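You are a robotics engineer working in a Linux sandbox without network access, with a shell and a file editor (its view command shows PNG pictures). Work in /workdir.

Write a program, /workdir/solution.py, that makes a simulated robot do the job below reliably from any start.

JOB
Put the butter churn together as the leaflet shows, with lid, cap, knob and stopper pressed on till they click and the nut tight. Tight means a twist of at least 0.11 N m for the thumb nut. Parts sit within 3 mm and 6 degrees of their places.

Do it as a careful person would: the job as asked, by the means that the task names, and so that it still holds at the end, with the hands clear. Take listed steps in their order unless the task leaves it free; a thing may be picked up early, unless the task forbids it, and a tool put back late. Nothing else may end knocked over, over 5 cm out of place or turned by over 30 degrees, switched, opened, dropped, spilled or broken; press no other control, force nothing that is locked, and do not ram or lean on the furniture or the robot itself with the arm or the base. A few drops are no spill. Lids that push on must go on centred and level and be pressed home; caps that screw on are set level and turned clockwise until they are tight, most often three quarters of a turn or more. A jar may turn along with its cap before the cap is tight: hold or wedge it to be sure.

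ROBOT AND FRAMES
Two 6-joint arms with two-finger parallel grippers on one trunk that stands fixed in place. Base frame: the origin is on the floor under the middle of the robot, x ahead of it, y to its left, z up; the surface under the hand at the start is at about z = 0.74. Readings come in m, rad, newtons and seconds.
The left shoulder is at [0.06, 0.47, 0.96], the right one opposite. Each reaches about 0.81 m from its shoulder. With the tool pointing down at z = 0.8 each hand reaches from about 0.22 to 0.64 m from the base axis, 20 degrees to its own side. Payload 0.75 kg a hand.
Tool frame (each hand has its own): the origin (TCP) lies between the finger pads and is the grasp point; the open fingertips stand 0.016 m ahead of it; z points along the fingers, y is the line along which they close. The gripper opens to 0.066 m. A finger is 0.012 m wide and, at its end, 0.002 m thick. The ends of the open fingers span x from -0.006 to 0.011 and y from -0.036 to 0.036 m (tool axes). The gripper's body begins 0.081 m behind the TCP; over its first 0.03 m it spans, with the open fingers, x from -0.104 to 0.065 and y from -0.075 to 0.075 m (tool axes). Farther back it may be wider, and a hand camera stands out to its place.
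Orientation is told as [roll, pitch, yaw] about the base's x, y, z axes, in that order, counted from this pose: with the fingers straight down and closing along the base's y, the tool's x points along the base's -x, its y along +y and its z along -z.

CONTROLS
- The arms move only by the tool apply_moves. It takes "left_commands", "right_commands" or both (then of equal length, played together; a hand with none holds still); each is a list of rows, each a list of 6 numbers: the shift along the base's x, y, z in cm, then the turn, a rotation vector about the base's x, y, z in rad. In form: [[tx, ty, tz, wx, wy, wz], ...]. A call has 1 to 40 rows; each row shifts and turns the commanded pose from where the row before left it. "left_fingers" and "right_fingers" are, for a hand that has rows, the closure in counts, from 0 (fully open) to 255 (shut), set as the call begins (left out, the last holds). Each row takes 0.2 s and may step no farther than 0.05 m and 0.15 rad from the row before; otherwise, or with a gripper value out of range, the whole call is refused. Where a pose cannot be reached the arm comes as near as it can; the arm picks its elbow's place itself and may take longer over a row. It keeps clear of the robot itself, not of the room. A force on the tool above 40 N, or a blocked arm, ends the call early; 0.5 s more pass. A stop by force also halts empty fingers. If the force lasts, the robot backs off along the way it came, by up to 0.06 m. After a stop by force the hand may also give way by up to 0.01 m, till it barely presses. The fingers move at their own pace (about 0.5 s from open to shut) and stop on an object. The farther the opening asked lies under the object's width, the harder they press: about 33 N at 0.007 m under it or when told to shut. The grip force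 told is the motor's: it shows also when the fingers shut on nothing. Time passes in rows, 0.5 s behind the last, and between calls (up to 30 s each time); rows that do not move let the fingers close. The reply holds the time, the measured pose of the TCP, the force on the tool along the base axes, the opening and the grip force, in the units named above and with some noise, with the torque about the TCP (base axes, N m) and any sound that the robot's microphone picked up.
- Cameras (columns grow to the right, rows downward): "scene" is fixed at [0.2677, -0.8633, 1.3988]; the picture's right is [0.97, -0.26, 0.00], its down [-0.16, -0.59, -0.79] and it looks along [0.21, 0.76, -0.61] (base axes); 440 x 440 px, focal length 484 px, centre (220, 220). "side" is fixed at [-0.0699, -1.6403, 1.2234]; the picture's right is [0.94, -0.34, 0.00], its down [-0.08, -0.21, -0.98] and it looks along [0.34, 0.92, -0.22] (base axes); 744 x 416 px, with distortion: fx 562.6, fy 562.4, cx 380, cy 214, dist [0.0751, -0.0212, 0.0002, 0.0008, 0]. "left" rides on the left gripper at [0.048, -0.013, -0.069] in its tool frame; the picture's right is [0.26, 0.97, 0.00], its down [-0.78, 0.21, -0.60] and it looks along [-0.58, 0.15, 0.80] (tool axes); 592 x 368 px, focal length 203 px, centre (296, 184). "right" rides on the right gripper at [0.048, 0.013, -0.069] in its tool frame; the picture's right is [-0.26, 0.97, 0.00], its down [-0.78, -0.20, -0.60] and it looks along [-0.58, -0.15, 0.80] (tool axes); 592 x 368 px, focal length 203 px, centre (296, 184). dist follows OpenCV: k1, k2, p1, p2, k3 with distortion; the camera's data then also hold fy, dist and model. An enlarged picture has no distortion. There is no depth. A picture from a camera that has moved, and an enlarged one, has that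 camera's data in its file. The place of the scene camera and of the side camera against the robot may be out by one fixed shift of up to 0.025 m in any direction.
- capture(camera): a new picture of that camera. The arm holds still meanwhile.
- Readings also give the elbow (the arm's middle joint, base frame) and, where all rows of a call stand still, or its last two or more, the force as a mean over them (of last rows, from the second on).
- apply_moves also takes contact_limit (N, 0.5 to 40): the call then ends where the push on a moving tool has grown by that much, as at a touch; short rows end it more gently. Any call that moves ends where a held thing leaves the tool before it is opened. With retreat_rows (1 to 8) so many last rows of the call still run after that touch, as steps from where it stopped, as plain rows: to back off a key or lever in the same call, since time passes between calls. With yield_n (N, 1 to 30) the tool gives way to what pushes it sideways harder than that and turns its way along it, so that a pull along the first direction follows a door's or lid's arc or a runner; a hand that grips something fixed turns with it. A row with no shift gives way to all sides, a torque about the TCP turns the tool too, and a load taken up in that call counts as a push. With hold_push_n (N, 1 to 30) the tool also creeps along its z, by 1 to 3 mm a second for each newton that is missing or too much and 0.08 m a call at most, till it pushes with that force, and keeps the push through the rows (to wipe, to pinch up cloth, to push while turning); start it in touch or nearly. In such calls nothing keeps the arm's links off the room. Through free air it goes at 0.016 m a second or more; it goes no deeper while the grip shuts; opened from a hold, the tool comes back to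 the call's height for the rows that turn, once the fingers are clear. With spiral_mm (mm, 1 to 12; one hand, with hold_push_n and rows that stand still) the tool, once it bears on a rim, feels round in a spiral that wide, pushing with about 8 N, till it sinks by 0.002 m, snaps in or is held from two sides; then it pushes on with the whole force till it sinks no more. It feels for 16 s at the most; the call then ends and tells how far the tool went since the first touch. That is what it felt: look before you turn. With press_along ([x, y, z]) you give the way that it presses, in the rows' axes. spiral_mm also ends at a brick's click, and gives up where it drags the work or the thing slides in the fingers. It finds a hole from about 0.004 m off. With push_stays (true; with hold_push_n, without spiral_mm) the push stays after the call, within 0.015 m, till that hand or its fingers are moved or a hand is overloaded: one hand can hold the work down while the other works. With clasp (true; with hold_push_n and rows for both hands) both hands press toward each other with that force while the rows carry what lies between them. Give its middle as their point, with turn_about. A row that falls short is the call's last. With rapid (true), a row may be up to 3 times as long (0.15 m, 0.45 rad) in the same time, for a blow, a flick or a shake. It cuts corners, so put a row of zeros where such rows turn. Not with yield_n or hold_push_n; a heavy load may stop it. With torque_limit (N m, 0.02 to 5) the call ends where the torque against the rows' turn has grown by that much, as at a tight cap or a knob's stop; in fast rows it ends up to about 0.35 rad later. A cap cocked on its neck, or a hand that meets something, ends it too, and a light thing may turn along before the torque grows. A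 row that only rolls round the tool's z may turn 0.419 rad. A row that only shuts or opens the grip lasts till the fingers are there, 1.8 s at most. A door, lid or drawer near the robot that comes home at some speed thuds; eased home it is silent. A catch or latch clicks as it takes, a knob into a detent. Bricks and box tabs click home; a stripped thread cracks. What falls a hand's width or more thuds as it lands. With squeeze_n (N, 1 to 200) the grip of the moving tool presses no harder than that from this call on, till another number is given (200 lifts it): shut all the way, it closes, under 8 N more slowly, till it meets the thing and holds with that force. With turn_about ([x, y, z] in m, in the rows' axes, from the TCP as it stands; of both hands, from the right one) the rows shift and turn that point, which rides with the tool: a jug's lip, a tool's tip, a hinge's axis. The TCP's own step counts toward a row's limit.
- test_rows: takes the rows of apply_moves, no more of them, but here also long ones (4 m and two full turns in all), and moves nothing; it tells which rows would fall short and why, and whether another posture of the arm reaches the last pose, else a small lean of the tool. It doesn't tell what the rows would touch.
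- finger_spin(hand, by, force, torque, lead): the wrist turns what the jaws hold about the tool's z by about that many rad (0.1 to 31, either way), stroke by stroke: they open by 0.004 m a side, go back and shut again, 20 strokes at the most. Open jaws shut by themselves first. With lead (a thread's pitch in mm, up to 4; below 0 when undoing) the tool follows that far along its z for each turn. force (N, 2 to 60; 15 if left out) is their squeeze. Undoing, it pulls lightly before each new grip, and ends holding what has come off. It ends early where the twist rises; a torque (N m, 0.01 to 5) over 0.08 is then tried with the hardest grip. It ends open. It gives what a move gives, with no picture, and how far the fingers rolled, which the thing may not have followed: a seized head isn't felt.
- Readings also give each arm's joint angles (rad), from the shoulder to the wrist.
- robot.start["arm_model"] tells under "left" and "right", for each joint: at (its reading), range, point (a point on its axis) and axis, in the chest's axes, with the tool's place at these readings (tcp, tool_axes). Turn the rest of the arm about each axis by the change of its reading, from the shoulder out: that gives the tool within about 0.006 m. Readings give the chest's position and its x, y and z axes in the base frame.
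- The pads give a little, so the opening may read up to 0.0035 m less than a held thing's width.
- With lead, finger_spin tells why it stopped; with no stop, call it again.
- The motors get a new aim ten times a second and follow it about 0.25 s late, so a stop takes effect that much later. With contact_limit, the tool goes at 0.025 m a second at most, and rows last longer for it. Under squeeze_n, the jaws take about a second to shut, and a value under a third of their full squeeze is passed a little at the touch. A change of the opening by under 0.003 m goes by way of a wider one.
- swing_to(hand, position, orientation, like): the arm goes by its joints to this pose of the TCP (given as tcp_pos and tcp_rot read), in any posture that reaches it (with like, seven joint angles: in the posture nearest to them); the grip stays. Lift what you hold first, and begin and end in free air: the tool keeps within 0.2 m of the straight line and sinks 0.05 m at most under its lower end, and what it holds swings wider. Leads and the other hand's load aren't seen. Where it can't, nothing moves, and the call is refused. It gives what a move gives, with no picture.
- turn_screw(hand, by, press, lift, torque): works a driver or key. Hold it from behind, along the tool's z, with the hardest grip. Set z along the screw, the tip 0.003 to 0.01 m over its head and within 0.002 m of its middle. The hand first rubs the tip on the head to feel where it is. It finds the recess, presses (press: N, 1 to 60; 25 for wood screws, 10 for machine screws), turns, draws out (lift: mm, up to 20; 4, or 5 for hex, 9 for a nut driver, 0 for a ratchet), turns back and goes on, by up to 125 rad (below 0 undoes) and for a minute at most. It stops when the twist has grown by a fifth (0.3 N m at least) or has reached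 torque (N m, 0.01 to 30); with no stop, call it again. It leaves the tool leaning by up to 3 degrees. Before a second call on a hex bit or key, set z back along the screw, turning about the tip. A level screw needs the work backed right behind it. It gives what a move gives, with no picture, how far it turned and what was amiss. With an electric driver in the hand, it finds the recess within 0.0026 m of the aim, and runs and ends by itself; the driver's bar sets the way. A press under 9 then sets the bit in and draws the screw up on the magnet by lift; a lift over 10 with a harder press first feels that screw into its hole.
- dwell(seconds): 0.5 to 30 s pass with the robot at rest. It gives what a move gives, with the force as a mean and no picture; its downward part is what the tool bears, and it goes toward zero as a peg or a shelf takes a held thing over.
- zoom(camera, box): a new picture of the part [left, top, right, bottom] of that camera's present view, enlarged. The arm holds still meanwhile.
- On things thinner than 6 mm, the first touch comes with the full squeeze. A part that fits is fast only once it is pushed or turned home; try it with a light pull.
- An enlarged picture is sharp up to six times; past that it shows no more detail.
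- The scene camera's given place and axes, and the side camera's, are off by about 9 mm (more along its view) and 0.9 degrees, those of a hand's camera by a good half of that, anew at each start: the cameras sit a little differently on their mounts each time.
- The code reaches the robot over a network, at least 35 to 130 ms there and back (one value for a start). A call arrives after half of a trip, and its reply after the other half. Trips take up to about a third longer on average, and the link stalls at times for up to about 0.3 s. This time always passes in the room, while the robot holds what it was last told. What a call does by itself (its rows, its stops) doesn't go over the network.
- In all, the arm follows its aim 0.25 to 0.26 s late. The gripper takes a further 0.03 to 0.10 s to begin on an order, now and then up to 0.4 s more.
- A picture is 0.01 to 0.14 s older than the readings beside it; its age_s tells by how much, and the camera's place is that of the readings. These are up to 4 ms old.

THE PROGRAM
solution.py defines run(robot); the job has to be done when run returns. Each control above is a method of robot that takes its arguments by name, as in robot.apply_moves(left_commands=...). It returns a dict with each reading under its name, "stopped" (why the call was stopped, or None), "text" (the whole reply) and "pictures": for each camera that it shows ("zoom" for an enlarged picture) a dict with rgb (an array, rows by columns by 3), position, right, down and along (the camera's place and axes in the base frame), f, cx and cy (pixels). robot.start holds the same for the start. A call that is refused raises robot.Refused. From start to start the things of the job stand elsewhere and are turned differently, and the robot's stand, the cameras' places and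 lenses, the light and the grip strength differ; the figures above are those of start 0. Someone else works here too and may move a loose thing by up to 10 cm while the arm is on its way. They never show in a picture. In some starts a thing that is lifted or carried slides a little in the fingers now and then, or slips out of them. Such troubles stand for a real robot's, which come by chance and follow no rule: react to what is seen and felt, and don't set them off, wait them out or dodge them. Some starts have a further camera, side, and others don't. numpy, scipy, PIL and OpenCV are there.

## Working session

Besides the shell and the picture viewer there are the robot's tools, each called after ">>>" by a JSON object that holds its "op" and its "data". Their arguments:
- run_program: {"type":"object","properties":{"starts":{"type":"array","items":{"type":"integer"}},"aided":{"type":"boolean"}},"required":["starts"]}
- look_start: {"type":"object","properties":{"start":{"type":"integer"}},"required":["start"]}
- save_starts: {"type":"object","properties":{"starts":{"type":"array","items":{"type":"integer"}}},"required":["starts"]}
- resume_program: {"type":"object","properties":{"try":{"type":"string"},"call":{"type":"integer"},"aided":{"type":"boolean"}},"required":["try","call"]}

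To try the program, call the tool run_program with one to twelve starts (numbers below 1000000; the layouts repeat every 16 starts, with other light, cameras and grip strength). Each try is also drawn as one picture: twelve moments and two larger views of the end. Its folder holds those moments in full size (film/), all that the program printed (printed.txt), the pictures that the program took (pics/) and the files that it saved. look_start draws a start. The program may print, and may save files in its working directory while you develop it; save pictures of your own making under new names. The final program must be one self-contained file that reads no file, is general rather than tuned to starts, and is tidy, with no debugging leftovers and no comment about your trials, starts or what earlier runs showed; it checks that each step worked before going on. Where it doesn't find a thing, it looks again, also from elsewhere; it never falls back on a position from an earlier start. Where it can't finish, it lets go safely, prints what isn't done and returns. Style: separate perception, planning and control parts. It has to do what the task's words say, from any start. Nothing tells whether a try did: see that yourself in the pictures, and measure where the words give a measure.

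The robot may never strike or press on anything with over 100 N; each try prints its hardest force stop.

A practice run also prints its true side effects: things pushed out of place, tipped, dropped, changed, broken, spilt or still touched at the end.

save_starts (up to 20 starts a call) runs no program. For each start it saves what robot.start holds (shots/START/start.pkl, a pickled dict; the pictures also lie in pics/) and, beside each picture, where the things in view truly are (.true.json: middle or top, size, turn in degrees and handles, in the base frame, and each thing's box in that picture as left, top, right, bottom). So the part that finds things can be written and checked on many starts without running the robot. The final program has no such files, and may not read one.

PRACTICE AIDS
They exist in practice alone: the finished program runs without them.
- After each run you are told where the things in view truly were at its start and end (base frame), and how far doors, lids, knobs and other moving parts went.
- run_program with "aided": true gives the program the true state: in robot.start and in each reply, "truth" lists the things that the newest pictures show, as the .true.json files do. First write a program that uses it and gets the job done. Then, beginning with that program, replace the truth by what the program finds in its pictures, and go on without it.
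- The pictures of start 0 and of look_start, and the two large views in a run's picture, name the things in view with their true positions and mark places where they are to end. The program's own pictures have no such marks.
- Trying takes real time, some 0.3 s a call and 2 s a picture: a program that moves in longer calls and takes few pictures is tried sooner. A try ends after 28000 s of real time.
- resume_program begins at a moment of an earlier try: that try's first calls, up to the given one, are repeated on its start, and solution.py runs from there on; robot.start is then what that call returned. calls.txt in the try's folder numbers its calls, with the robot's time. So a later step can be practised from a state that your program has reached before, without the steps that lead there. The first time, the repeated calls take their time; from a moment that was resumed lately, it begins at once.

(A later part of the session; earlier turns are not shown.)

```bash
cd /workdir; cat src/e_control.py src/dev.py
```

```text
# =============================================================================
# Control
# =============================================================================

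class Setback(Exception):
    """A step has not worked."""


class Missing(Setback):
    """A part is not where it was."""

    def __init__(self, part):
        super().__init__(f"the {part.name} is not where it was")
        self.part = part


class InTheWay(Setback):
    """A part has to be put aside first."""

    def __init__(self, part):
        super().__init__(f"the {part.name} is in the way")
        self.part = part


# A picture in which nothing shows can also end a step by way of an empty array or a singular matrix.
MISHAPS = (Setback, ValueError, LookupError, cv2.error)
FULL_SQUEEZE, SOFT_SQUEEZE, LIGHT_SQUEEZE = 200, 10, 5  # N


class Link:
    """The robot's controls. A refusal becomes a setback. The clicks that are heard are counted, less the pops
    with which parts come loose again."""

    def __init__(self, robot):
        self.robot, self.start, self.clicks = robot, robot.start, 0

    def __getattr__(self, control):
        def call(**arguments):
            try:
                reply = getattr(self.robot, control)(**arguments)
            except self.robot.Refused as refusal:
                raise Setback(f"{control} was refused: {refusal}") from refusal
            heard = str(reply.get("heard"))
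            self.clicks += heard.count("snap") + heard.count("click") - heard.count("pop")
            return reply

        return call


class Arm:
    """One arm with its soft, sticking joints.

    A joint comes to rest off its command by its sag under gravity and by a dead
    band on the side it came from. Paths are commanded that much ahead, and what
    still differs is trimmed away by the readings.
    """

    STIFFNESS = np.array([43.0, 265.0, 227.0, 10.4, 37.0, 10.4])

    def __init__(self, robot, hand):
        self.robot, self.hand = robot, hand
        self.body = Kinematics(robot.start, hand)
        self.burden = NO_BURDEN
        self.take(robot.start)
        self.start_afresh()

    def take(self, reply):
        key = self.hand + "_"
        self.q = self.body.joints_of(reply[key + "joint angles"])
        self.notice(pose(reply[key + "tcp_pos"],
                         Rotation.from_euler("xyz", reply[key + "tcp_rot"]).as_matrix() @ TOOL_DOWN))
        self.width = reply[key + "grip_width"]
        self.twisting = -float(np.dot(reply[key + "moment"], self.tool[:3, 2]))
        self.force = np.array(reply[key + "contact_force"])
        self.reply = reply

    def notice(self, tool):
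        q = self.body.solve(tool)
        self.tool, self.q = tool, self.q if q is None else q

    def joints_for(self, tool):
        q = self.body.solve(tool)
        if q is None:
            raise Setback(f"the {self.hand} arm cannot reach that far")
        return q

    def start_afresh(self):
        """Takes the robot's command, which it does not tell, to be what holds the bare arm where it is."""
        self.way = np.zeros(6)
        self.shift, self.twist = np.zeros(3), np.eye(3)
        self.command = self.body.forward(self.q + self.sag_and_band(self.q, NO_BURDEN)[0])

    def sag_and_band(self, q, burden):
        load = self.body.torques(q, burden)
        return (-load * [0, 0.0038, 0.0017, 0.012, 0.009, 0],
                np.abs(load) * [0, 0.0017, 0.0017, 0, 0, 0] + [0.0019, 0.0085, 0, 0.0017, 0.0038, 0.002])

    def command_for(self, q, push=None):
        sag, band = self.sag_and_band(q, self.burden)
        ahead = q + sag + self.way * band
        if push is not None:
            ahead += self.body.jacobian(q).T @ push / self.STIFFNESS
        ahead[2] = max(ahead[2], self.body.crook + 0.05)
        command = self.body.forward(ahead)
        return pose(command[:3, 3] + self.shift, self.twist @ command[:3, :3])

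    def play(self, commands, opening=None, **options):
        """Sends commanded poses as rows, splitting too long a step; tells whether a torque limit ended them."""
        rows = []
        for command in commands:
            shift = command[:3, 3] - self.command[:3, 3]
            twist = turn_vector(command[:3, :3] @ self.command[:3, :3].T)
            count = int(max(norm(shift) / 0.048, norm(twist) / 0.145)) + 1
            rows += [[float(v) for v in np.r_[shift * 100, twist] / count]] * count
            self.command = command
        if opening is not None:
            options[self.hand + "_fingers"] = int(np.clip(round(255 * (1 - opening / FULL_OPENING)), 0, 255))
            options.setdefault("squeeze_n", FULL_SQUEEZE)
        for first in range(0, len(rows), 40):
            self.take(self.robot.apply_moves(**{self.hand + "_commands": rows[first:first + 40]}, **options))
            if self.reply["stopped"]:
                self.start_afresh()
                if "torque" not in self.reply["stopped"]:
                    raise Setback(self.reply["stopped"])
                return True
        return False

    def follow(self, joints, **options):
        commands, last = [], self.q
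        for q in joints:
            moving = np.abs(q - last) > 0.0007
            self.way = np.where(moving, np.sign(q - last), self.way)
            last = np.where(moving, q, last)
            commands.append(self.command_for(q))
        return self.play(commands, **options)

    def line(self, start, goal, pace):
        distance, angle = gap(start, goal)
        count = int(max(distance / pace, angle / min(0.12, 8 * pace))) + 1
        shares = np.arange(1, count + 1) / count
        shares = np.r_[0.3 / count, shares[:-1], 1 - 0.4 / count, 1 - 0.12 / count, 1]
        return [self.joints_for(between(start, goal, share)) for share in shares]

    def move(self, *goals, pace=0.03, **options):
        joints, start = [], self.tool
        for goal in goals:
            joints += self.line(start, goal, pace)
            start = goal
        return self.follow(joints, **options)

    def learn(self, goal, gain):
        self.shift += gain * (goal[:3, 3] - self.tool[:3, 3])
        self.twist = turn(gain * turn_vector(goal[:3, :3] @ self.tool[:3, :3].T)) @ self.twist

    def rebase(self):
        """Takes the present command to be the right one for where the arm is."""
        model = self.command_for(self.q)
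        self.shift += self.command[:3, 3] - model[:3, 3]
        self.twist = self.command[:3, :3] @ model[:3, :3].T @ self.twist

    def ease_in(self, goal, onward=-Z, run_up=0.008):
        """Backs off and runs onto the goal, so that no joint has to break loose on the last millimetres."""
        q, behind = self.joints_for(goal), self.joints_for(shifted(goal, -onward * run_up))
        way = np.where(q - behind < -0.002, -1.0, 1.0)
        behind = q - way * np.maximum(np.abs(q - behind), [0.004, 0.012, 0.01, 0.006, 0.008, 0.008])
        self.way = -way
        back = self.command_for(behind)
        self.way = way
        end = self.command_for(q)
        self.play([back] * 2 + [between(back, end, share) for share in (0.35, 0.6, 0.8, 0.93, 1, 1)])
        self.learn(goal, 0.55)

    def relax(self, **options):
        """Commands the place where the arm is: it then neither leans on anything nor creeps on while it waits."""
        self.way = np.zeros(6)
        end = self.command_for(self.q)
        self.play([between(self.command, end, share) for share in (0.3, 0.6, 0.85, 1)], **options)

    def press(self, force, rows=6, hold=2, **options):
        """Bears down from where the arm is; each joint is commanded ahead by its share of the load."""
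        q, push = self.q.copy(), np.r_[0, 0, -force, 0, 0, 0]
        rates = np.linalg.solve(self.body.jacobian(q), np.r_[-Z, 0, 0, 0])
        self.way = np.where(np.abs(rates) > 0.3, np.sign(rates), 0)
        end = self.command_for(q, push)
        return self.play([between(self.command, end, k / rows) for k in range(1, rows + 1)] + [end] * hold, **options)

    def roll(self, angle, step=0.14, sink=0.0, **options):
        """Turns the wrist alone; sink is how far the tool goes along its fingers meanwhile."""
        count = int(abs(angle) / step) + 1
        self.way[5] = np.sign(angle)
        places = [self.q + np.eye(6)[5] * angle * k / count for k in range(count + 1)]
        models = [self.command_for(q) for q in places]
        shift = self.command[:3, 3] - models[0][:3, 3]
        twist = self.command[:3, :3] @ models[0][:3, :3].T
        return self.play([pose(model[:3, 3] + shift + self.tool[:3, 2] * sink * k / count, twist @ model[:3, :3])
                          for k, model in enumerate(models)][1:], **options)

    def grip(self, opening, rows=4, **options):
        return self.play([self.command] * rows, opening, **options)


import pickle, time, os, io, traceback
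np.set_printoptions(suppress=True, linewidth=200, precision=2)
LOG=open('log.txt','w') if os.path.exists('.link') else None
DEV={'n':0,'robot':None,'truth':{},'t':0,'calls':0}
def log(*a): print(f"[{DEV['calls']} {DEV['t']:.0f}s]",*a,file=LOG,flush=True)
class Spy:
    def __init__(s,r): s.r=r; s.start=r.start; s.Refused=r.Refused; DEV['robot']=s; s.note(r.start)
    def note(s,x):
        for t in x.get('truth',[]):
            if 'yaw' in t and 'board' not in t['name']: DEV['truth'][t['name'].split()[-1]]=t
        DEV['t']=x.get('time',DEV['t'])
        return x
    def __getattr__(s,k):
        f=getattr(s.r,k)
        def g(**kw):
            x=s.note(f(**kw)); DEV['calls']+=1
            if x.get('stopped') or x.get('heard'): log('  >',k,x.get('stopped'),'HEARD',x.get('heard'))
            return x
        return g
def TR(*names):
    for n in names:
        t=DEV['truth'].get(n)
        if t: log('   truth',n,t['centre'],t.get('yaw'),'tilt',t.get('tilt'),t.get('foot_top_z'))
def TD(part,frame):
    t=DEV['truth'].get(part.name)
    if not t: return ''
    c=carry(frame,part.middle+(X*.0153 if part is WHEEL else 0))
    return f"err{((c-t['centre'])*1e3).round().astype(int)} T{t.get('tilt')}"
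def SHOW(view,shape,fit):
    DEV['n']+=1
    if not LOG: return
    im=(255*(view.rgb/255.)**.8).astype(np.uint8)
    _,px,n=view.edges(shape,fit.frame)
    for p,m in zip(px,n):
        t=np.array([m[1],-m[0]])*1.2
        cv2.line(im,tuple(((p-t)*16).round().astype(int)),tuple(((p+t)*16).round().astype(int)),(255,0,255),1,cv2.LINE_AA,4)
    cv2.putText(im,f"{DEV['n']} c{DEV['calls']} s{fit.score:.2f} c{fit.colour:.2f} n{fit.count}",(4,im.shape[0]-6),0,.6,(255,255,0),2)
    cv2.imwrite(f"v{DEV['n']:03d}.jpg",im[...,::-1],[1,80])
    if DEV.get('keep'): pickle.dump((view.rgb,view.f,view.centre,view.camera,view.screens and [(s.__dict__,f) for s,f in view.screens],shape.__dict__,fit.frame,fit.score),open(f"v{DEV['n']:03d}.pkl",'wb'))
def SURVEY(view,patch,hand):
    if not LOG or not view: return
    cv2.imwrite(f"s{DEV['calls']:03d}.jpg",view.rgb[...,::-1],[1,85])
    pickle.dump(dict(rgb=view.rgb,f=view.f,centre=view.centre,camera=view.camera,hand=view.hand,width=hand.arm.width,patch=patch,truth=DEV['truth']),open(f"s{DEV['calls']:03d}.pkl",'wb'))
def fmt(T): return f"{(T[:3,3]*1e3).round(1)} tilt {angle_between(T[:3,2],Z)/DEG:.1f} yaw {heading(T[:3,0])/DEG:.1f}"
BYNAME={p.name:p for p in PARTS}
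class Pick(pickle.Pickler):
    def persistent_id(s,o): return o.name if isinstance(o,Part) else None
class Unpick(pickle.Unpickler):
    def persistent_load(s,n): return BYNAME[n]
def checkpoint(name,job):
    st={'room':job.room.__dict__,'dev':{k:DEV[k] for k in('truth','calls','n')},'start':dict(DEV['robot'].start),'clicks':job.link.clicks,
        'job':{k:v for k,v in job.__dict__.items() if k not in('link','room','hands','scout','worker') and not callable(v)},'worker':job.hands.index(job.worker),
        'H':[dict(arm={a:b for a,b in h.arm.__dict__.items() if a not in('robot','body')},mount=h.camera.mount,errors=h.camera.errors,cov=h.camera.covariance,part=h.part,held=h.held,grip=None) for h in job.hands]}
    Pick(open(f'ck_{name}.pkl','wb')).dump(st); log('CHECKPOINT',name,'call',DEV['calls'],f'cpu {time.process_time():.0f}')
def DEVJOB(job,robot):
    if RESUME:
        st=Unpick(open(RESUME,'rb')).load(); robot.start=st['start']; DEV.update(st['dev']); job=Job(robot)
        job.room.__dict__.update(st['room']); job.__dict__.update(st['job']); job.link.clicks=st['clicks']; job.worker=job.hands[st['worker']]
        for h,d in zip(job.hands,st['H']):
            h.arm.__dict__.update(d['arm']); h.camera.mount=d['mount']; h.camera.errors=d.get('errors',np.zeros(6)); h.camera.covariance=d.get('cov',h.camera.covariance); h.part=d['part']; h.held=d['held']
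        job.prepare=lambda:None
    if UNTIL=='survey': job.work=lambda:job.attempt(job.prepare); job.withdraw=lambda:None
    if UNTIL in BYNAME:
        global checkpoint; ck=checkpoint
        def checkpoint(name,job):
            ck(name,job)
            if name==UNTIL: raise Setback('until '+name)
    if UNTIL=='views':
        job.scout.find=lambda parts:[job.scout.survey(p,0.0) for p in Scout.PATCHES+Scout.FRONT]; job.work=lambda:job.attempt(job.prepare); job.withdraw=lambda:None
    return job
def FINAL(job): log('END',[p.name for p in job.room.done],f'cpu {time.process_time():.0f}')
```

```bash
cd /workdir; cat src/d_plan.py src/b2_parts.py
```

```text
# =============================================================================
# Planning
# =============================================================================

def lattice(low, high, step):
    """Points on the faces of a box given in mm."""
    axes = [np.linspace(a, b, 2 + int((b - a) / step)) for a, b in zip(low, high)]
    points = np.array(list(itertools.product(*axes)))
    return points[np.any((points == low) | (points == high), axis=1)] * MM


HAND_BODY = np.vstack([lattice((-22, -75, -111), (22, 75, -81), 24), lattice((38, -30, -105), (76, 30, -75), 24),
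                       lattice((45, -30, -75), (64, 30, -56), 24), lattice((-104, -22, -140), (-20, 22, -95), 24),
                       lattice((-30, -35, -225), (30, 35, -111), 36)])


def finger_points(opening):
    rings = np.array([finger_ring(z, opening, side) for side in (-1, 1)
                      for z in (16, 10, 3, -5, -14, -24, -36, -48, -62)])
    return np.vstack([rings, (rings + np.roll(rings, 1, axis=1)) / 2]).reshape(-1, 3) * MM


class Room:
    """Where the parts are believed to be, and how much space is left round them.

    The hands keep off the robot's stand and off all that lies behind the farthest part, where the leaflet leans.
    """

    STAND_FRONT, STAND_TOP, BACK_SLOPE = 0.17, 0.85, 0.45

    def __init__(self):
        self.places, self.last_seen, self.built, self.done = {}, {}, [], []
        self.back, self.boards = 0.6, np.zeros((0, 2))

    def update(self, part, frame):
        """Notes a part's place; the parts of the churn move together."""
        if part in self.built:
            change = frame @ inverse(self.places[part])
            for other in self.built:
                self.places[other] = change @ self.places[other]
        self.places[part] = frame
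        self.back = max(self.back, carry(frame, part.hull)[:, 0].max() + 0.035)

    def add(self, part):
        if part not in self.built:
            self.built.append(part)

    def snaps(self):
        return [part for part in self.built if part in SNAPS]

    def lose(self, part, point):
        self.places.pop(part, None)
        self.built = [other for other in self.built if other is not part]
        self.last_seen[part] = np.array(point)

    def note_boards(self, spots):
        self.boards = np.unique(np.round(np.vstack([self.boards, spots]), 2), axis=0)

    def neighbours(self, part, point, distance):
        return [other for other, frame in self.places.items()
                if other is not part and norm((frame[:3, 3] - point)[:2]) < distance + other.size / 2]

    def riders(self, part):
        return {other: np.array(place) * MM for other, place in RIDERS.get(part, {}).items() if other in self.done}

    def shape_of(self, part):
        """The part's shape with all that is fast on it, which helps to measure it."""
        return part.shape.joined([(other.shape, place) for other, place in self.riders(part).items()])

    def seat(self, part, spin=0.0):
        return self.places[SEATS[part][0]] @ seat_of(part, spin)

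    def over_jar(self, point):
        return JAR in self.built and norm((point - self.places[JAR][:3, 3])[:2]) < 0.07

    def top_of_churn(self):
        return max(part.highest(self.places[part]) for part in self.built)

    def clearance(self, points, without=()):
        """The least distance from the points to anything but the table."""
        least = min(np.min(np.maximum(points[:, 0] - self.STAND_FRONT, points[:, 2] - self.STAND_TOP)),
                    np.min(self.back + self.BACK_SLOPE * (points[:, 2] - TABLE) - points[:, 0]))
        for part, frame in self.places.items():
            local = (points - frame[:3, 3]) @ frame[:3, :3]
            local = local[np.abs(local - part.middle).max(axis=1) < part.size + 0.06]
            if len(local) and part not in without:
                least = min(least, part.distance(local))
        return float(least)

    def hand_clearance(self, hand, opening, without=(), floor=TABLE):
        """The space round the fingers, and that round the hand's body less what it needs beyond them."""
        body = carry(hand, HAND_BODY)
        return min(self.clearance(carry(hand, finger_points(opening)), without),
                   self.clearance(body) - 0.006, body[:, 2].min() - floor - 0.002)

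    def in_the_way(self, points, shift):
        """The parts that the points would come close to if they were shifted."""
        swept = np.vstack([points + shift * share for share in np.linspace(0, 1, 2 + int(norm(shift) / 0.02))])
        return [part for part, frame in self.places.items() if part.distance(carry(inverse(frame), swept))
                < min(0.03 if part is PADDLE else 0.015, part.distance(carry(inverse(frame), points)) - 0.002)]

    def board_cover(self, spot, shift, radius):
        """How many square centimetres of board a disc would run onto if it were shifted from a spot."""
        ahead = self.boards - spot
        along = np.clip(ahead @ shift / max(shift @ shift, 1e-9), 0, 1)
        return int(np.sum((np.linalg.norm(ahead - along[:, None] * shift, axis=1) < radius)
                          & (np.linalg.norm(ahead, axis=1) > radius)))

    def distance(self, part, spot):
        return np.linalg.norm(carry(self.places[part], part.hull)[:, :2] - spot, axis=1).min()

    def free_spot(self, spots, wanted):
        """The first of the spots on the table that has the wanted radius free, or else the roomiest."""
        return max(spots, key=lambda spot: min([wanted] + [self.distance(part, spot) for part in self.places]))


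class Grip:
    """A way to take a part: the tool's pose in its frame, with the fingers leaning about the line they close on.

    The nut is held near the axis of the wrist, all else in the middle of the fingertips, and the paddle's shaft
    the deeper the more it crosses them. Unless a grip is ready, the part has to be set down and taken anew,
    which the paddle on its narrow foot would hardly stand.
    """

    def __init__(self, part, hold, spin, lean, penalty):
        self.part, self.width, self.opening = part, hold.width, max(hold.width + 0.022, 0.036)
        self.ready = penalty < 0.6 and part.allows(lean, DEG)
        self.cost = penalty + 2 * abs(lean) + 0.5 * (lean != 0) + 10 * (part is PADDLE and not self.ready)
        rotation = turn(Z * spin) @ turn(Y * lean) @ TOOL_DOWN
        point = hold.point + Z * (24 if part is PADDLE else 4) * MM * abs(np.sin(lean))
        if part is JAR:
            point = turn(Z * spin) @ point
        tips = NUT_GRIP if part is NUT and lean == 0 else FINGERTIP - Z * 6 * MM * abs(np.sin(lean)) * (part is PADDLE)
        self.pose = pose(point - rotation @ tips, rotation)

    def fouls(self):
        """Whether the shut fingers would meet more of the part than the place where they hold it."""
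        return self.part is not JAR and self.part.distance(carry(self.pose, finger_points(self.width + 0.002))) < 0


def all_grips(part, frame, outward):
    """The grips on a part; those on a round one start from the way it leans, or else from a way outward."""
    way = frame[:3, :3].T @ (Z if frame[2, 2] < np.cos(8 * DEG) else outward)
    for hold in part.holds:
        for spin, penalty in hold.turns or [(heading(way) + angle, 0) for angle in np.arange(0, 360, 10) * DEG]:
            for lean in np.arange(-150, 151, 5) * DEG:
                if (frame[2, :3] @ (np.cos(spin), np.sin(spin), 0)) * np.sin(lean) + frame[2, 2] * np.cos(lean) > 0.5:
                    yield Grip(part, hold, spin, lean, penalty)


def standoff(part, frame, hand, space):
    """The pose straight above the hand's at which the fingertips leave that much space over the part."""
    return shifted(hand, Z * max(0.005, part.highest(frame) + space - carry(hand, FINGERTIP)[2]))


def meshing_turns(gear_turn, side):
    """Turns of the wheel on the lid at which its teeth mesh, with the crank over the lid, to one side of the filler."""
    pitch = 2 * np.pi / WHEEL_TEETH
    tooth = wrap(gear_turn + np.pi / GEAR_TEETH, 2 * np.pi / GEAR_TEETH)
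    turns = pitch / 2 - tooth * GEAR_TEETH / WHEEL_TEETH + pitch * np.arange(WHEEL_TEETH)
    return [np.pi + angle for angle in turns if 38 * DEG < side * wrap(angle) < 66 * DEG]


def route(body, room, start, goal, points, partner, floor, margin=0.03):
    """Joint angles along a way between two tool poses, or None if there is no clear one.

    The points that ride with the tool keep off the room, off the other hand's points and above the floor.
    """
    first, last = body.solve(start), body.solve(goal)
    partner = cKDTree(partner)

    def space(q):
        _, places, tool = body.chain(q)
        riding = carry(tool, points)
        forearm = places[2] + np.linspace(0, 1, 7)[:, None] * (places[3] - places[2])
        return min(room.clearance(riding), room.clearance(forearm) - 0.035,
                   partner.query(riding, distance_upper_bound=0.05)[0].min() - 0.01)

    def height(q):
        return carry(body.forward(q), points)[:, 2].min() - floor + margin

    def steps(a, b):
        ends = [body.forward(q) for q in (a, b)]
        distance, angle = gap(*ends)
        elbow_step = 0.04 if min(map(body.slack, ends)) < 0.045 else 0.1
        count = int(max(distance / 0.02, angle / 0.1, np.abs(a - b).max() / 0.1, abs(a[2] - b[2]) / elbow_step)) + 1
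        return [a + (b - a) * k / count for k in range(1, count + 1)]

    def raised(tool, level, reach):
        place = body.shoulder + turn(Z * body.bearing(tool[:3, 3])) @ X * min(reach, body.reach(tool[:3, 3]))
        return body.solve(pose([*place[:2], max(level, tool[2, 3])], tool[:3, :3]), 0.02)

    def length(way):
        return sum(gap(body.forward(a), body.forward(b))[0] + 0.02 for a, b in zip(way, way[1:]))

    def lack_at(q):
        """Near its ends a way may be as tight as they are."""
        at = body.forward(q)[:3, 3]
        return max(min(margin, *(left[k] - 0.003 + 0.3 * norm((at - end)[:2]) for end, left in ends)) - measure(q)
                   for k, measure in enumerate((space, height)))

    ends = [(body.forward(q)[:3, 3], (space(q), height(q))) for q in (first, last)]
    ways = [[first, last]]
    for level, reach in itertools.product(np.arange(0.80, 1.16, 0.04), (1.0, 0.56, 0.5, 0.42, 0.33, 0.25)):
        a, b = raised(start, level, reach), raised(goal, level, reach)
        ways += [[first, *vias, last] for vias in ([a], [b], [a, b]) if all(q is not None for q in vias)]
    best, best_lack = None, 0.6 * margin
    for way in sorted(ways, key=length):
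        joints, lack = [q for a, b in zip(way, way[1:]) for q in steps(a, b)], 0.0
        for q in joints:
            lack = max(lack, lack_at(q))
            if lack >= best_lack:
                break
        if lack < best_lack:
            best, best_lack = joints, lack
        if lack <= 0:
            break
    if best_lack > 0: log('route lacks', round(best_lack, 4))  #dev
    return best
FULL_OPENING = 0.066
FINGERTIP, NUT_GRIP = np.array([[3.0, 0, 16.0], [1.6, 0, 16.0]]) * MM
TABLE, BOARD, GROUND = 0.74, 0.748, 0.744
FARTHEST = 0.8  # no arm reaches the table farther ahead

# Distances in mm: the lid's post and filler from its middle, the crank's pin from the wheel's.
POST, FILLER, CRANK = 38.0, -34.0, 50.7
GEAR_TEETH, WHEEL_TEETH = 12, 26
JAR_RINGS = np.array([54.1, 42.2])
JAR_WEIGHT = 6.5  # N


def finger_ring(z, opening, side):
    """Corners of a finger's section, in mm."""
    back = 16 - z
    near, far, inner, outer = 8 + 0.198 * back, -1.94 - 0.358 * back, 0.101 * back - 0.1, 1.63 + 0.446 * back
    return [(x, side * (opening / MM / 2 + y), z)
            for x, y in ((near, inner), (near, outer), (far, outer), (far, inner))]


def jaws(opening):
    """The two fingers in the tool's frame."""
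    shape = Shape()
    for side in (-1, 1):
        shape.taper(finger_ring(16, opening, side), finger_ring(-22, opening, side), "black")
        shape.solid(finger_ring(-21, opening, side) + finger_ring(-42, opening, side))
        shape.solid([(x, side * (opening / MM / 2 + y), z) for y in (6.2, 31) for x, z in
                     ((-24, -41), (20, -39), (26.5, -45), (28, -52), (24, -58), (20, -80), (-25, -80))])
    return shape


def jar_shape():
    shape = Shape().lathe([(55.5, 1), (55.5, 130), (51.6, 130)], solid=False)
    shape.lathe([(radius, 0) for radius in JAR_RINGS], solid=False)
    return shape.lathe([(11.1, 7.3), (11.1, 23.3), (8.3, 23.3), (5.2, 20.1), (5.2, 8)], "ivory", faint=(4,))


def shaft_end_shape(step):
    """The square and the pin at the top of the paddle."""
    shape = Shape().prism(box(-3.2, 3.2, 3.2), 129.8, 139.3, step=step)
    return shape.lathe([(2.6, 139.3), (2.6, 145.6), (1.7, 147.8), (0, 147.8)])


def paddle_shape():
    shape = shaft_end_shape(1.5).lathe([(0, 0), (3.5, 0), (5, 2), (5, 129.8), (2.5, 129.8)], "steel", faint=(2, 4))
    for k, (low, high) in enumerate([(23.7, 50.7), (57.9, 84.7)] * 2):
        shape.prism(box(6, 41, 2.75) @ turn(Z * k * np.pi / 2)[:2, :2].T, low, high, "wood", step=3.5)
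    return shape


def lid_shape():
    shape = Shape().lathe([(48.5, 0), (51, 8.2), (58, 8.2), (58, 14.2), (12, 14.2)], "red", faint=(4,))
    shape.lathe([(11.5, 15.2), (5.3, 15.2), (5.3, 5)], "brass", faint=(2,))
    shape.lathe([(13.9, 14.2), (13.9, 25.8), (10, 25.8), (10, 5)], "red", at=(FILLER, 0), faint=(3,))
    shape.lathe([(11, 14.2), (11, 16.2), (5, 16.2)], "red", at=(POST, 0), faint=(2,))
    return shape.lathe([(5, 16.2), (5, 47.3), (4, 47.3), (4, 55.5), (3, 57.6), (0, 57.6)], "steel", at=(POST, 0))


def gear_shape():
    shape = Shape().lathe([(0, 0), (9.33, 0), (9.33, 9.5), (5.5, 9.5)], "brass", faint=(3,))
    shape.teeth(GEAR_TEETH, 15 * DEG, [(9.33, 1.3), (12, 1.1), (13.8, 0.4)], 0.1, 9.4)
    return shape.prism(box(-3.55, 3.55, 3.55), 0, 9.5, step=0.9, hole=True)


def wheel_shape():
    shape = Shape().lathe([(0, 0), (23.5, 0), (23.5, 9.6), (11, 9.6), (11, 30.2), (5.35, 30.2), (5.35, 9)],
                          "ivory", faint=(6,))
    shape.teeth(WHEEL_TEETH, 0.0, [(23.5, 1.3), (26, 1.25), (28, 0.35)], 0.2, 9.4)
    shape.prism(box(9, 58.1, 7), 25.6, 29.6, "ivory", hidden=(3,))
    return shape.lathe([(3.4, 29.6), (3.4, 45.1), (2.3, 46.1), (0, 46.1)], "steel", at=(CRANK, 0))


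def turned_shape(material, *profile, faint=()):
    return Shape().lathe(profile, material, faint=faint)


class Hold:
    """A place to grip a part, in mm: the point on which the fingertips close, and the width there.

    They close along the part's y, turned by one of the turns (degrees, each with its cost) or by half a round more.
    A round part has no turns.
    """

    def __init__(self, point, width, turns=None):
        self.point, self.width = np.array(point) * MM, width * MM
        self.turns = turns and [((angle + half) * DEG, cost) for angle, cost in turns.items() for half in (0, 180)]


class Part:
    """A loose thing: its looks, its bulk as cylinders (x, y, radius, low, high), and where it can be held.

    mark is the height and the radius of its most telling patch, which is of the given material.
    period is the turn after which it looks the same, 0 for a round thing; lies are its tilts once it has fallen over.
    leans is the range of the fingers' angle to its axis (degrees) in which it can be put in its place.
    """

    def __init__(self, name, shape, bulk, material, mark, *holds, period=0.0, lies=(), leans=(-10, 10)):
        self.name, self.shape, self.material, self.period, self.lies = name, shape, material, period, lies
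        self.bulk, self.mark, self.holds, self.width = np.array(bulk) * MM, np.array(mark) * MM, holds, holds[0].width
        self.leans = np.array(leans) * DEG
        self.corners = shape.creases[ConvexHull(shape.creases[:, :3]).vertices, :3]
        self.hull = np.vstack([circle(12 if r < 0.02 else 24) * r + (x, y, z) for x, y, r, low, high in self.bulk
                               for z in np.linspace(low, high, 2 + int((high - low) / 0.03))])
        self.height = self.hull[:, 2].max()
        self.middle = np.array([0, 0, self.height / 2])
        self.size = float(np.ptp(self.hull, axis=0).max())

    def lowest(self, frame):
        return carry(frame, self.corners)[:, 2].min()

    def highest(self, frame):
        return carry(frame, self.corners)[:, 2].max()

    def allows(self, lean, excess):
        return self.leans[0] - excess < lean < self.leans[1] + excess

    def distance(self, points):
        """The least distance from points in the part's frame to its bulk, below 0 inside."""
        out = np.linalg.norm(points[:, None, :2] - self.bulk[:, :2], axis=2) - self.bulk[:, 2]
        up = np.maximum(self.bulk[:, 3] - points[:, 2:], points[:, 2:] - self.bulk[:, 4])
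        return np.min(np.hypot(np.maximum(out, 0), np.maximum(up, 0)) + np.minimum(np.maximum(out, up), 0))


JAR = Part("jar", jar_shape(), [(0, 0, 56, 0, 130)], "ivory", (0, 25), Hold((0, 53.7, 108), 4), leans=(-60, 60))
PADDLE = Part("paddle", paddle_shape(), [(0, 0, 5, 0, 148), (0, 0, 41, 23, 83)], "wood", (54, 22),
              Hold((0, 0, 105), 10), period=np.pi, lies=[45, 90, 110], leans=(-20, 70))
LID = Part("lid", lid_shape(), [(0, 0, 58, 0, 12), (POST, 0, 5, 12, 58), (FILLER, 0, 14, 12, 26)], "red", (14, 50),
           Hold((POST, 0, 32), 10, {90 + off: abs(off) / 20 for off in range(-90, 90, 10)}), period=2 * np.pi)
GEAR = Part("gear", gear_shape(), [(0, 0, 13.8, 0, 9.5)], "brass", (6, 12),
            Hold((0, 0, 2.5), 27, dict.fromkeys(range(0, 180, 30), 0)), period=np.pi / 2, lies=[90])
CAP = Part("cap", turned_shape("black", (2.75, 8), (2.75, 1.1), (3.8, 0), (8, 0), (8, 11), (6, 13), (0, 13),
                               faint=(0,)),
           [(0, 0, 8, 0, 13)], "black", (7, 8), Hold((0, 0, 3.5), 16), lies=[90])
WHEEL = Part("wheel", wheel_shape(),
             [(0, 0, 28, 0, 9.5), (0, 0, 11, 9, 30), *((x, 0, 7, 25, 29.6) for x in (13, 21, 29, 37, 45, 52)),
              (CRANK, 0, 3.4, 30, 46)], "ivory", (12, 26),
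             Hold((0, 0, 15), 22, {off: abs(off) / 40 for off in range(-20, 21, 10)}),
             Hold((CRANK, 0, 33.5), 7, {90 + off: 2 + abs(off) / 60 for off in range(-90, 90, 10)}), period=2 * np.pi)
NUT = Part("nut", turned_shape("steel", (0, 0), (12.5, 0), (13.5, 1), (13.5, 11), (12.5, 12), (4.35, 12), (4.35, 2),
                               faint=(6,)),
           [(0, 0, 13.5, 0, 12)], "steel", (7, 13), Hold((0, 0, 4), 26), lies=[90], leans=(0, 0))
KNOB = Part("knob", turned_shape("wood", (3.5, 8), (3.5, 1.1), (4.6, 0), (9.5, 0), (9.5, 30), (7.5, 32), (0, 32),
                                 faint=(0,)),
            [(0, 0, 9.5, 0, 32)], "wood", (16, 12), Hold((0, 0, 16), 19), lies=[90])
STOPPER = Part("stopper", turned_shape("blue", (0, 0), (8, 0), (9.8, 4), (9.8, 10), (13, 10), (13, 19.9), (11, 22),
                                       (0, 22), faint=(2,)),
               [(0, 0, 10, 0, 10), (0, 0, 13, 10, 22)], "blue", (14, 13), Hold((0, 0, 12.5), 26), lies=[65])
PARTS = [JAR, PADDLE, LID, GEAR, CAP, WHEEL, NUT, KNOB, STOPPER]
SNAPS = [LID, CAP, KNOB, STOPPER]
SHAFT_END = shaft_end_shape(0.7)

# Where each part's origin belongs: on which other part, and where in that one's frame (mm).
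SEATS = {PADDLE: (JAR, (0, 0, 8)), LID: (JAR, (0, 0, 122)), GEAR: (LID, (0, 0, 15.5)), CAP: (LID, (0, 0, 26.1)),
         WHEEL: (LID, (POST, 0, 16.2)), NUT: (LID, (POST, 0, 47.5)), KNOB: (WHEEL, (CRANK, 0, 29.6)),
         STOPPER: (LID, (FILLER, 0, 15.8))}
THREAD_LENGTH, THREAD_PITCH = 6.9 * MM, 1.25 * MM
# The round parts that, once on, never shift against another one, with their places in its frame (mm).
RIDERS = {LID: {part: SEATS[part][1] for part in (CAP, NUT, STOPPER)}, WHEEL: {NUT: (0, 0, 31.3)}}


def seat_of(part, spin=0.0):
    return spun(spin, np.array(SEATS[part][1]) * MM)
```

```bash
cd /workdir; diff src_049/g_job.py src_050/g_job.py; diff src_049/f_hand.py src_050/f_hand.py; tmp/sum.sh 050
```

```text
236c236
<         """Lines the part up so high over its seat; gives the hand and the part's turn there."""
---
>         """Takes the part to a little above the height hover over its seat; gives the hand and the part's turn."""
241c241
<         above[2, 3] = max(above[2, 3] + hover + 0.02, room.top_of_churn() + 0.017)
---
>         above[2, 3] = max(above[2, 3] + hover + 0.022, room.top_of_churn() + 0.017)
246c246
<         over = shifted(self.room.seat(part, spin), Z * hover) @ inverse(hand.held)
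---
>         over = shifted(self.room.seat(part, spin), Z * (hover + 0.007)) @ inverse(hand.held)
248a249
>         hand.arm.rebase()
274c275
<             hand.move(hand.hand_for(shifted(self.room.seat(part, spin), Z * (hover + 0.004))), pace=0.004)
---
>             hand.draw_up(hover + 0.006 - offset[2])
492a494
>             hand.arm.relax()
515c517
<         room, hand = self.room, self.put_on(NUT, ALL_ROUND, 0.0135, THREAD_LENGTH + 1.3 * MM, roll=-1.2)
---
>         room, hand = self.room, self.put_on(NUT, ALL_ROUND, 0.0145, THREAD_LENGTH + 2.4 * MM, roll=-1.2)
520c522,523
<         hand.arm.press(1.5, 4, 1, squeeze_n=SOFT_SQUEEZE)
---
>         hand.arm.press(2.0, 4, 1)
>         hand.arm.relax(squeeze_n=SOFT_SQUEEZE)
524d526
<         hand.arm.relax()
527a530,531
>         log('  first height', (hand.pose - self.round_nut(hand.pose[:3, :3]))[:3, 3] * 1e3)  #dev
>         hand.lift((self.round_nut(hand.pose[:3, :3]) - hand.pose)[2, 3] - 0.002)
81c81,90
<             self.back_off(Z * rise)
---
>             self.draw_up(rise)
> 
>     def draw_up(self, rise):
>         """Goes straight up; a nut that has caught its thread slips out of the fingers rather than lift the churn."""
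>         lightly = self.part is NUT and self.room.over_jar(self.load[:3, 3])
>         if lightly:
>             self.arm.grip(0.0, 3, squeeze_n=LIGHT_SQUEEZE)
>         self.back_off(Z * rise)
>         if lightly:
>             self.arm.grip(0.0, 3)
050_start48: | jar | paddle | lid 159 snap | gear | cap 253 snap | wheel | nut | knob 530 snap | stopper 564 snap END cpu 93 
050_start49: | jar | paddle | lid 166 snap | gear 180 ! the gear is not where it was | cap 267 snap | wheel | nut 374 thud 395 ! the nut has shifted 409 ! the nut has shifted 421 ! the nut has shifted 431 ! the nut is not where it was 454 ! the left hand cannot take the nut 460 ! the left hand cannot take the nut 466 ! the left hand cannot take the nut END cpu 114 
050_start50: | jar | paddle | lid 132 ! the lid is not where it was 181 snap | gear | cap 258 snap | wheel | nut | knob 484 snap | stopper 526 snap END cpu 96 
050_start51: | jar 70 ! the jar is not where it was | paddle | lid 168 snap | gear | cap 290 snap | wheel | nut | knob 616 snap | stopper 652 snap END cpu 114 
050_start52: | jar | paddle 87 ! the paddle is not where it was | lid 178 snap | gear | cap 288 snap | wheel | nut | knob 549 snap | stopper 585 snap END cpu 96 
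050_start53: | jar | paddle | lid 157 snap | gear | cap 238 snap | wheel | nut 326 thud 345 ! the nut has shifted 357 ! the nut is not where it was 383 ! the right hand cannot take the nut 393 ! the right hand cannot take the nut 403 ! the right hand cannot take the nut 413 ! the right hand cannot take the nut 423 ! the right hand cannot take the nut END cpu 95 
050_start54: | jar 65 ! the knob is in the way 103 ! the jar is not where it was | paddle | lid 232 snap | gear | cap 348 snap | wheel | nut 452 thud 471 ! the nut has shifted 483 ! the nut is not where it was 508 ! the nut is not where it was 529 ! the left hand cannot take the nut 536 ! the left hand cannot take the nut 544 ! the nut is not where it was 565 ! the left hand cannot take the nut END cpu 130 
050_start56: | jar | paddle | lid 170 snap | gear | cap 255 snap | wheel | nut | knob 573 snap | stopper SECURE stopper 3 4 632 snap END cpu 116 
050_start57: | jar | paddle | lid 204 snap | gear | cap 323 snap | wheel | nut 447 thud 466 ! the nut has shifted 478 ! the nut is not where it was 770 ! the nut does not get tight 781 ! the wheel is not where it was 790 ! the left hand has no room there 792 ! the left hand has no room there 794 ! the left hand has no room there END cpu 118 
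050_start58: | jar | paddle | lid 169 snap | gear | cap 281 snap | wheel | nut | knob 521 snap | stopper 556 snap END cpu 97 
050_start61: | jar | paddle | lid 150 snap | gear | cap 271 snap | wheel | nut 375 ! the nut has shifted 387 ! the nut is not where it was 634 ! the nut does not get tight 674 ! the nut is not in the grip 686 ! the nut is not where it was 705 ! the nut is not where it was 722 ! the nut is not where it was END cpu 117 
050_start62: | jar | paddle | lid 149 snap | gear | cap 274 snap | wheel | nut | knob 509 snap | stopper 543 snap END cpu 79 
```

```bash
cd /workdir; awk '/===== nut/,/===== knob/' runs/050_start57/log.txt | grep -v 'miss \|  lean\|track \|sight \|truth lid' | cut -c1-200 | head -150
```

```text
[381 563s] ===== nut
[395 584s]   gripped 0.0256 31.1 [ 3.7  0.4 19.8] tilt 165.3 yaw -153.5 [ 0.44  0.97  1.02  0.01  0.9  -0.06]
[397 586s]   load 0.76 0.56 [ 2.1 -0.  17.6] tilt 165.7 yaw -153.4 0.0256 v133
[399 595s]   load 0.68 0.93 [ 2.2 -0.1 17.6] tilt 165.6 yaw -153.4 0.0256 v134
[401 599s]   lower 4.0 [-0.48  1.33 22.91] [-1.3 -1.2  4.5]
[402 601s]   lower 4.0 [-0.06  1.26 21.21] [-1.3  0.4  4.6]
[403 603s]   lower 4.0 [-0.28  1.03 18.71] [-0.8 -0.6  4.7]
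[404 604s]   lower 4.0 [-0.4   0.9  17.12] [-2.5 -1.5  7.3]
[405 606s]   lower 4.0 [-0.4   1.   17.12] [-3.1 -3.6 12.9]
[407 609s]   opened [ 3.   2.2 -3.5] [ 300.4 -246.7  758.8] 0.0354
[421 630s]   gripped 0.025 30.8 [ 2.3 -0.7 21.4] tilt 179.2 yaw 2.6 [0.74 0.38 2.2  0.01 0.55 0.12]
[423 632s]   load 0.67 1.00 [ 0.9 -0.3 20.9] tilt 179.2 yaw 2.7 0.025 v139
[428 640s]   INSPECT wheel 0.55 0.75 n404 [ 0.1 -0.2  0.2] tilt 1.1 yaw 132.2 v143
[428 640s]    truth wheel [0.248, -0.013, 0.901] -47.0 tilt 0 [0.878, 0.924]
[429 640s]   load 0.73 1.00 [ 1.4 -0.1 20.5] tilt 179.3 yaw 2.7 0.025 v144
[438 654s]   load 0.72 1.00 [ 1.  -0.2 20.8] tilt 179.2 yaw 2.7 0.025 v149
[439 656s]   lower 8.0 [0.07 0.41 0.56] [ -7.4 -16.4  -4.5]
[440 658s]   lower 2.6 [-0.24  0.17  0.35] [ 4.6 12.7 -0.9]
[441 658s]   load 0.73 1.00 [ 1.1 -0.3 20.8] tilt 178.5 yaw 2.7 0.025 v150
[442 658s]   REL nut [ 0.1 -0.2  7.4] tilt 0.9 yaw -0.1
[442 658s]    truth nut [0.238, -0.003, 0.922] -150.0 tilt 0 [0.916, 0.928]
[444 661s]   first press [-3.2 -9.2 -3.8] [237.3  -2.  939.1]
[446 673s]   first stroke [0.9 3.9 0.3] [237.    0.5 943.5] 2.840047930438516
[447 675s]   > apply_moves None HEARD thud
[447 675s]   first open [2.9 7.2 3. ] [237.4   0.4 943.2] 0.0384
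[448 675s]   first height [-0.72  6.38  4.95]
[448 675s]    truth nut [0.216, 0.152, 0.746] 118.0 tilt 180 [0.74, 0.752]
[466 713s] SETBACK the nut has shifted 
[466 713s]    truth jar [0.276, -0.001, 0.805] -60.0 tilt 0 [0.74, 0.87]
[466 713s]    truth paddle [0.276, -0.001, 0.822] 166.0 tilt 0 [0.748, 0.896]
[466 713s]    truth gear [0.276, -0.002, 0.883] -14.0 tilt 1 [0.878, 0.888]
[466 713s]    truth wheel [0.248, -0.013, 0.901] -45.0 tilt 0 [0.878, 0.924]
[466 713s]    truth cap [0.276, -0.001, 0.895] -141.0 tilt 0 [0.888, 0.901]
[466 713s]    truth nut [0.216, 0.152, 0.746] 118.0 tilt 180 [0.74, 0.752]
[466 713s]    truth knob [0.527, -0.217, 0.764] -120.0 tilt 0 [0.748, 0.78]
[466 713s]    truth stopper [0.41, -0.309, 0.759] -4.0 tilt 0 [0.748, 0.77]
[466 713s]    truth gun [0.441, 0.977, 0.769] 10.0 tilt 0 [0.74, 0.798]
[466 713s]    truth leaflet [0.829, 0.07, 0.873] -89.0 tilt 0 [0.74, 1.005]
[477 736s]   INSPECT wheel 0.57 0.82 n428 [ 0.3 -0.4 -0.9] tilt 1.1 yaw 132.6 v160
[477 736s]    truth wheel [0.248, -0.013, 0.901] -45.0 tilt 0 [0.878, 0.924]
[478 736s]   INSPECT nut 0.27 1.00 n174 [ 0.2  1.4 -5.5] tilt 4.5 yaw 0.0 v161
[478 736s]    truth nut [0.216, 0.152, 0.746] 118.0 tilt 180 [0.74, 0.752]
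[478 736s] SETBACK the nut is not where it was 
[478 736s]    truth jar [0.276, -0.001, 0.805] -60.0 tilt 0 [0.74, 0.87]
[478 736s]    truth paddle [0.276, -0.001, 0.822] 166.0 tilt 0 [0.748, 0.896]
[478 736s]    truth gear [0.276, -0.002, 0.883] -14.0 tilt 1 [0.878, 0.888]
[478 736s]    truth wheel [0.248, -0.013, 0.901] -45.0 tilt 0 [0.878, 0.924]
[478 736s]    truth cap [0.276, -0.001, 0.895] -141.0 tilt 0 [0.888, 0.901]
[478 736s]    truth nut [0.216, 0.152, 0.746] 118.0 tilt 180 [0.74, 0.752]
[478 736s]    truth knob [0.527, -0.217, 0.764] -120.0 tilt 0 [0.748, 0.78]
[478 736s]    truth stopper [0.41, -0.309, 0.759] -4.0 tilt 0 [0.748, 0.77]
[478 736s]    truth gun [0.441, 0.977, 0.769] 10.0 tilt 0 [0.74, 0.798]
[478 736s]    truth leaflet [0.829, 0.07, 0.873] -89.0 tilt 0 [0.74, 1.005]
[494 748s] on churn nut 0.36 m0.32 [312.2   1.  878.4] tilt 31.0 yaw 177.3 err[  95 -154  138] T180
[496 755s] scout nut 0.53 0.96 m0.52 n192 [222.8 163.4 744.4] tilt 2.0 yaw 0.1 err[ 7 11  4] T180 cpu 88
[500 766s] closer nut 0.75 1.00 m0.75 n190 [209.6 154.7 744.1] tilt 0.5 yaw 0.1 err[-6  3  4] T180 v169
[521 797s]   gripped 0.0248 31.3 [ 2.1  1.7 21. ] tilt 179.3 yaw 7.9 [-1.1   0.43  2.1  -0.04  0.62  1.87]
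[523 799s]   load 0.68 0.57 [ 2.3  0.2 20.6] tilt 179.7 yaw 8.0 0.0248 v178
[529 811s]   INSPECT wheel 0.70 0.81 n398 [-0.  -0.2  0.7] tilt 0.9 yaw 133.0 v182
[529 811s]    truth wheel [0.248, -0.013, 0.901] -45.0 tilt 0 [0.878, 0.924]
[530 811s]   load 0.62 0.98 [ 2.1  0.1 25. ] tilt 179.6 yaw 8.0 0.0247 v183
[535 821s]   load 0.65 1.00 [ 2.1  0.1 24.7] tilt 179.5 yaw 8.0 0.0247 v186
[536 823s]   lower 8.0 [-0.45  0.18 -0.46] [ 1.2 -1.3  4.2]
[537 823s]   load 0.62 0.99 [ 2.1  0.1 24.8] tilt 179.7 yaw 8.1 0.0247 v187
[538 823s]   REL nut [ 0.8 -0.4  5.9] tilt 0.4 yaw 0.1
[538 823s]    truth nut [0.238, -0.002, 0.921] -76.0 tilt 180 [0.915, 0.927]
[540 827s]   first press [-3.7  8.1 -6.5] [239.    0.6 939.3]
[542 842s]   first stroke [-3.7  2.4 -3.7] [234.6  -0.2 936.8] 2.8493670128834223
[543 844s]   first open [-3.3  7.4 -5.1] [237.5   0.4 937.1] 0.0382
[544 844s]   first height [ 3.39  0.69 -2.34]
[545 846s]    truth nut [0.236, -0.006, 0.915] 56.0 tilt 178 [0.908, 0.921]
[573 910s]   stroke False 2.835497131925558 0.05368799680566045 5.8 [ 0.8 -2.7  3. ]
[587 953s]   stroke False 2.839052934561174 0.04335538480389595 4.6 [  3.9 -10.9   1.4]
[605 998s]   stroke False 2.8421907396776227 0.02264865363979977 3.5 [ 0.7 -6.   0.4]
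[623 1044s]   stroke False 2.840146123159088 0.03637148937940448 2.4 [  2.8 -12.8   3.5]
[641 1090s]   stroke False 2.841060872304471 0.02335049519670639 1.2 [ 2.2 -6.6  1. ]
[657 1134s]   stroke False 2.844770883079985 0.0227884973870898 0.1 [ 1.3 -7.3  1.1]
[675 1178s]   stroke False 2.8318997605863414 0.041557112062970566 0.0 [  4.2 -14.9   3.5]
[691 1222s]   stroke False 2.8417876182572828 0.00436187411450655 0.0 [ 0.5 -6.4  0.9]
[709 1270s]   stroke False 2.8418513780154395 0.021792193839303777 0.0 [ 2.6 -9.7  1.6]
[727 1314s]   stroke False 2.83411806753404 0.056184841661533154 0.0 [  4.  -13.7   5. ]
[745 1360s]   stroke False 2.8363465634655802 -0.03679973549212479 0.0 [-1.3  1.  -2.6]
[763 1407s]   stroke False 2.8376384189969412 -0.00030812383922967283 0.0 [-1.8  0.6 -2.1]
[770 1426s] SETBACK the nut does not get tight 
[770 1426s]    truth jar [0.272, 0.002, 0.805] -68.0 tilt 0 [0.74, 0.87]
[770 1426s]    truth paddle [0.272, 0.003, 0.822] 3.0 tilt 0 [0.748, 0.896]
[770 1426s]    truth gear [0.272, 0.003, 0.883] 178.0 tilt 0 [0.878, 0.887]
[770 1426s]    truth wheel [0.248, 0.012, 0.901] 24.0 tilt 0 [0.878, 0.924]
[770 1426s]    truth cap [0.272, 0.003, 0.895] 56.0 tilt 0 [0.888, 0.901]
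[770 1426s]    truth nut [0.235, 0.006, 0.915] 170.0 tilt 179 [0.908, 0.921]
[770 1426s]    truth knob [0.527, -0.217, 0.764] -120.0 tilt 0 [0.748, 0.78]
[770 1426s]    truth stopper [0.41, -0.309, 0.759] -4.0 tilt 0 [0.748, 0.77]
[770 1426s]    truth gun [0.441, 0.977, 0.769] 10.0 tilt 0 [0.74, 0.798]
[770 1426s]    truth leaflet [0.829, 0.07, 0.873] -89.0 tilt 0 [0.74, 1.005]
[781 1449s]   INSPECT wheel 0.22 0.71 n306 [-3.2 -1.9  3.5] tilt 2.8 yaw -142.2 v264
[781 1449s]    truth wheel [0.248, 0.012, 0.901] 24.0 tilt 0 [0.878, 0.924]
[781 1449s] SETBACK the wheel is not where it was 
[781 1449s]    truth jar [0.272, 0.002, 0.805] -68.0 tilt 0 [0.74, 0.87]
[781 1449s]    truth paddle [0.272, 0.003, 0.822] 3.0 tilt 0 [0.748, 0.896]
[781 1449s]    truth gear [0.272, 0.003, 0.883] 178.0 tilt 0 [0.878, 0.887]
[781 1449s]    truth wheel [0.248, 0.012, 0.901] 24.0 tilt 0 [0.878, 0.924]
[781 1449s]    truth cap [0.272, 0.003, 0.895] 56.0 tilt 0 [0.888, 0.901]
[781 1449s]    truth nut [0.235, 0.006, 0.915] 170.0 tilt 179 [0.908, 0.921]
[781 1449s]    truth knob [0.527, -0.217, 0.764] -120.0 tilt 0 [0.748, 0.78]
[781 1449s]    truth stopper [0.41, -0.309, 0.759] -4.0 tilt 0 [0.748, 0.77]
[781 1449s]    truth gun [0.441, 0.977, 0.769] 10.0 tilt 0 [0.74, 0.798]
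[781 1449s]    truth leaflet [0.829, 0.07, 0.873] -89.0 tilt 0 [0.74, 1.005]
[786 1461s] churn lid 0.30 m0.25 [285.7   9.5 865.6] tilt 4.3 yaw 177.9 err[15  6  4] T0
[788 1467s] churn lid 0.49 m0.42 [281.3  15.3 866.3] tilt 5.1 yaw 176.2 err[ 7 12  4] T0
[790 1469s] SETBACK the left hand has no room there 
[790 1469s]    truth jar [0.272, 0.002, 0.805] -68.0 tilt 0 [0.74, 0.87]
[790 1469s]    truth paddle [0.272, 0.003, 0.822] 3.0 tilt 0 [0.748, 0.896]
[790 1469s]    truth gear [0.272, 0.003, 0.883] 178.0 tilt 0 [0.878, 0.887]
[790 1469s]    truth wheel [0.248, 0.012, 0.901] 24.0 tilt 0 [0.878, 0.924]
[790 1469s]    truth cap [0.272, 0.003, 0.895] 56.0 tilt 0 [0.888, 0.901]
[790 1469s]    truth nut [0.235, 0.006, 0.915] 170.0 tilt 179 [0.908, 0.921]
[790 1469s]    truth knob [0.527, -0.217, 0.764] -120.0 tilt 0 [0.748, 0.78]
[790 1469s]    truth stopper [0.41, -0.309, 0.759] -4.0 tilt 0 [0.748, 0.77]
[790 1469s]    truth gun [0.441, 0.977, 0.769] 10.0 tilt 0 [0.74, 0.798]
[790 1469s]    truth leaflet [0.829, 0.07, 0.873] -89.0 tilt 0 [0.74, 1.005]
[792 1473s] SETBACK the left hand has no room there 
[792 1473s]    truth jar [0.272, 0.002, 0.805] -68.0 tilt 0 [0.74, 0.87]
[792 1473s]    truth paddle [0.272, 0.003, 0.822] 3.0 tilt 0 [0.748, 0.896]
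[792 1473s]    truth gear [0.272, 0.003, 0.883] 178.0 tilt 0 [0.878, 0.887]
[792 1473s]    truth wheel [0.248, 0.012, 0.901] 24.0 tilt 0 [0.878, 0.924]
[792 1473s]    truth cap [0.272, 0.003, 0.895] 56.0 tilt 0 [0.888, 0.901]
[792 1473s]    truth nut [0.235, 0.006, 0.915] 170.0 tilt 179 [0.908, 0.921]
[792 1473s]    truth knob [0.527, -0.217, 0.764] -120.0 tilt 0 [0.748, 0.78]
[792 1473s]    truth stopper [0.41, -0.309, 0.759] -4.0 tilt 0 [0.748, 0.77]
[792 1473s]    truth gun [0.441, 0.977, 0.769] 10.0 tilt 0 [0.74, 0.798]
[792 1473s]    truth leaflet [0.829, 0.07, 0.873] -89.0 tilt 0 [0.74, 1.005]
[794 1476s] SETBACK the left hand has no room there 
[794 1476s]    truth jar [0.272, 0.002, 0.805] -68.0 tilt 0 [0.74, 0.87]
[794 1476s]    truth paddle [0.272, 0.003, 0.822] 3.0 tilt 0 [0.748, 0.896]
[794 1476s]    truth gear [0.272, 0.003, 0.883] 178.0 tilt 0 [0.878, 0.887]
[794 1476s]    truth wheel [0.248, 0.012, 0.901] 24.0 tilt 0 [0.878, 0.924]
[794 1476s]    truth cap [0.272, 0.003, 0.895] 56.0 tilt 0 [0.888, 0.901]
[794 1476s]    truth nut [0.235, 0.006, 0.915] 170.0 tilt 179 [0.908, 0.921]
[794 1476s]    truth knob [0.527, -0.217, 0.764] -120.0 tilt 0 [0.748, 0.78]
[794 1476s]    truth stopper [0.41, -0.309, 0.759] -4.0 tilt 0 [0.748, 0.77]
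[794 1476s]    truth gun [0.441, 0.977, 0.769] 10.0 tilt 0 [0.74, 0.798]
[794 1476s]    truth leaflet [0.829, 0.07, 0.873] -89.0 tilt 0 [0.74, 1.005]
[797 1487s] END ['jar', 'paddle', 'lid', 'gear', 'cap', 'wheel'] cpu 118
```

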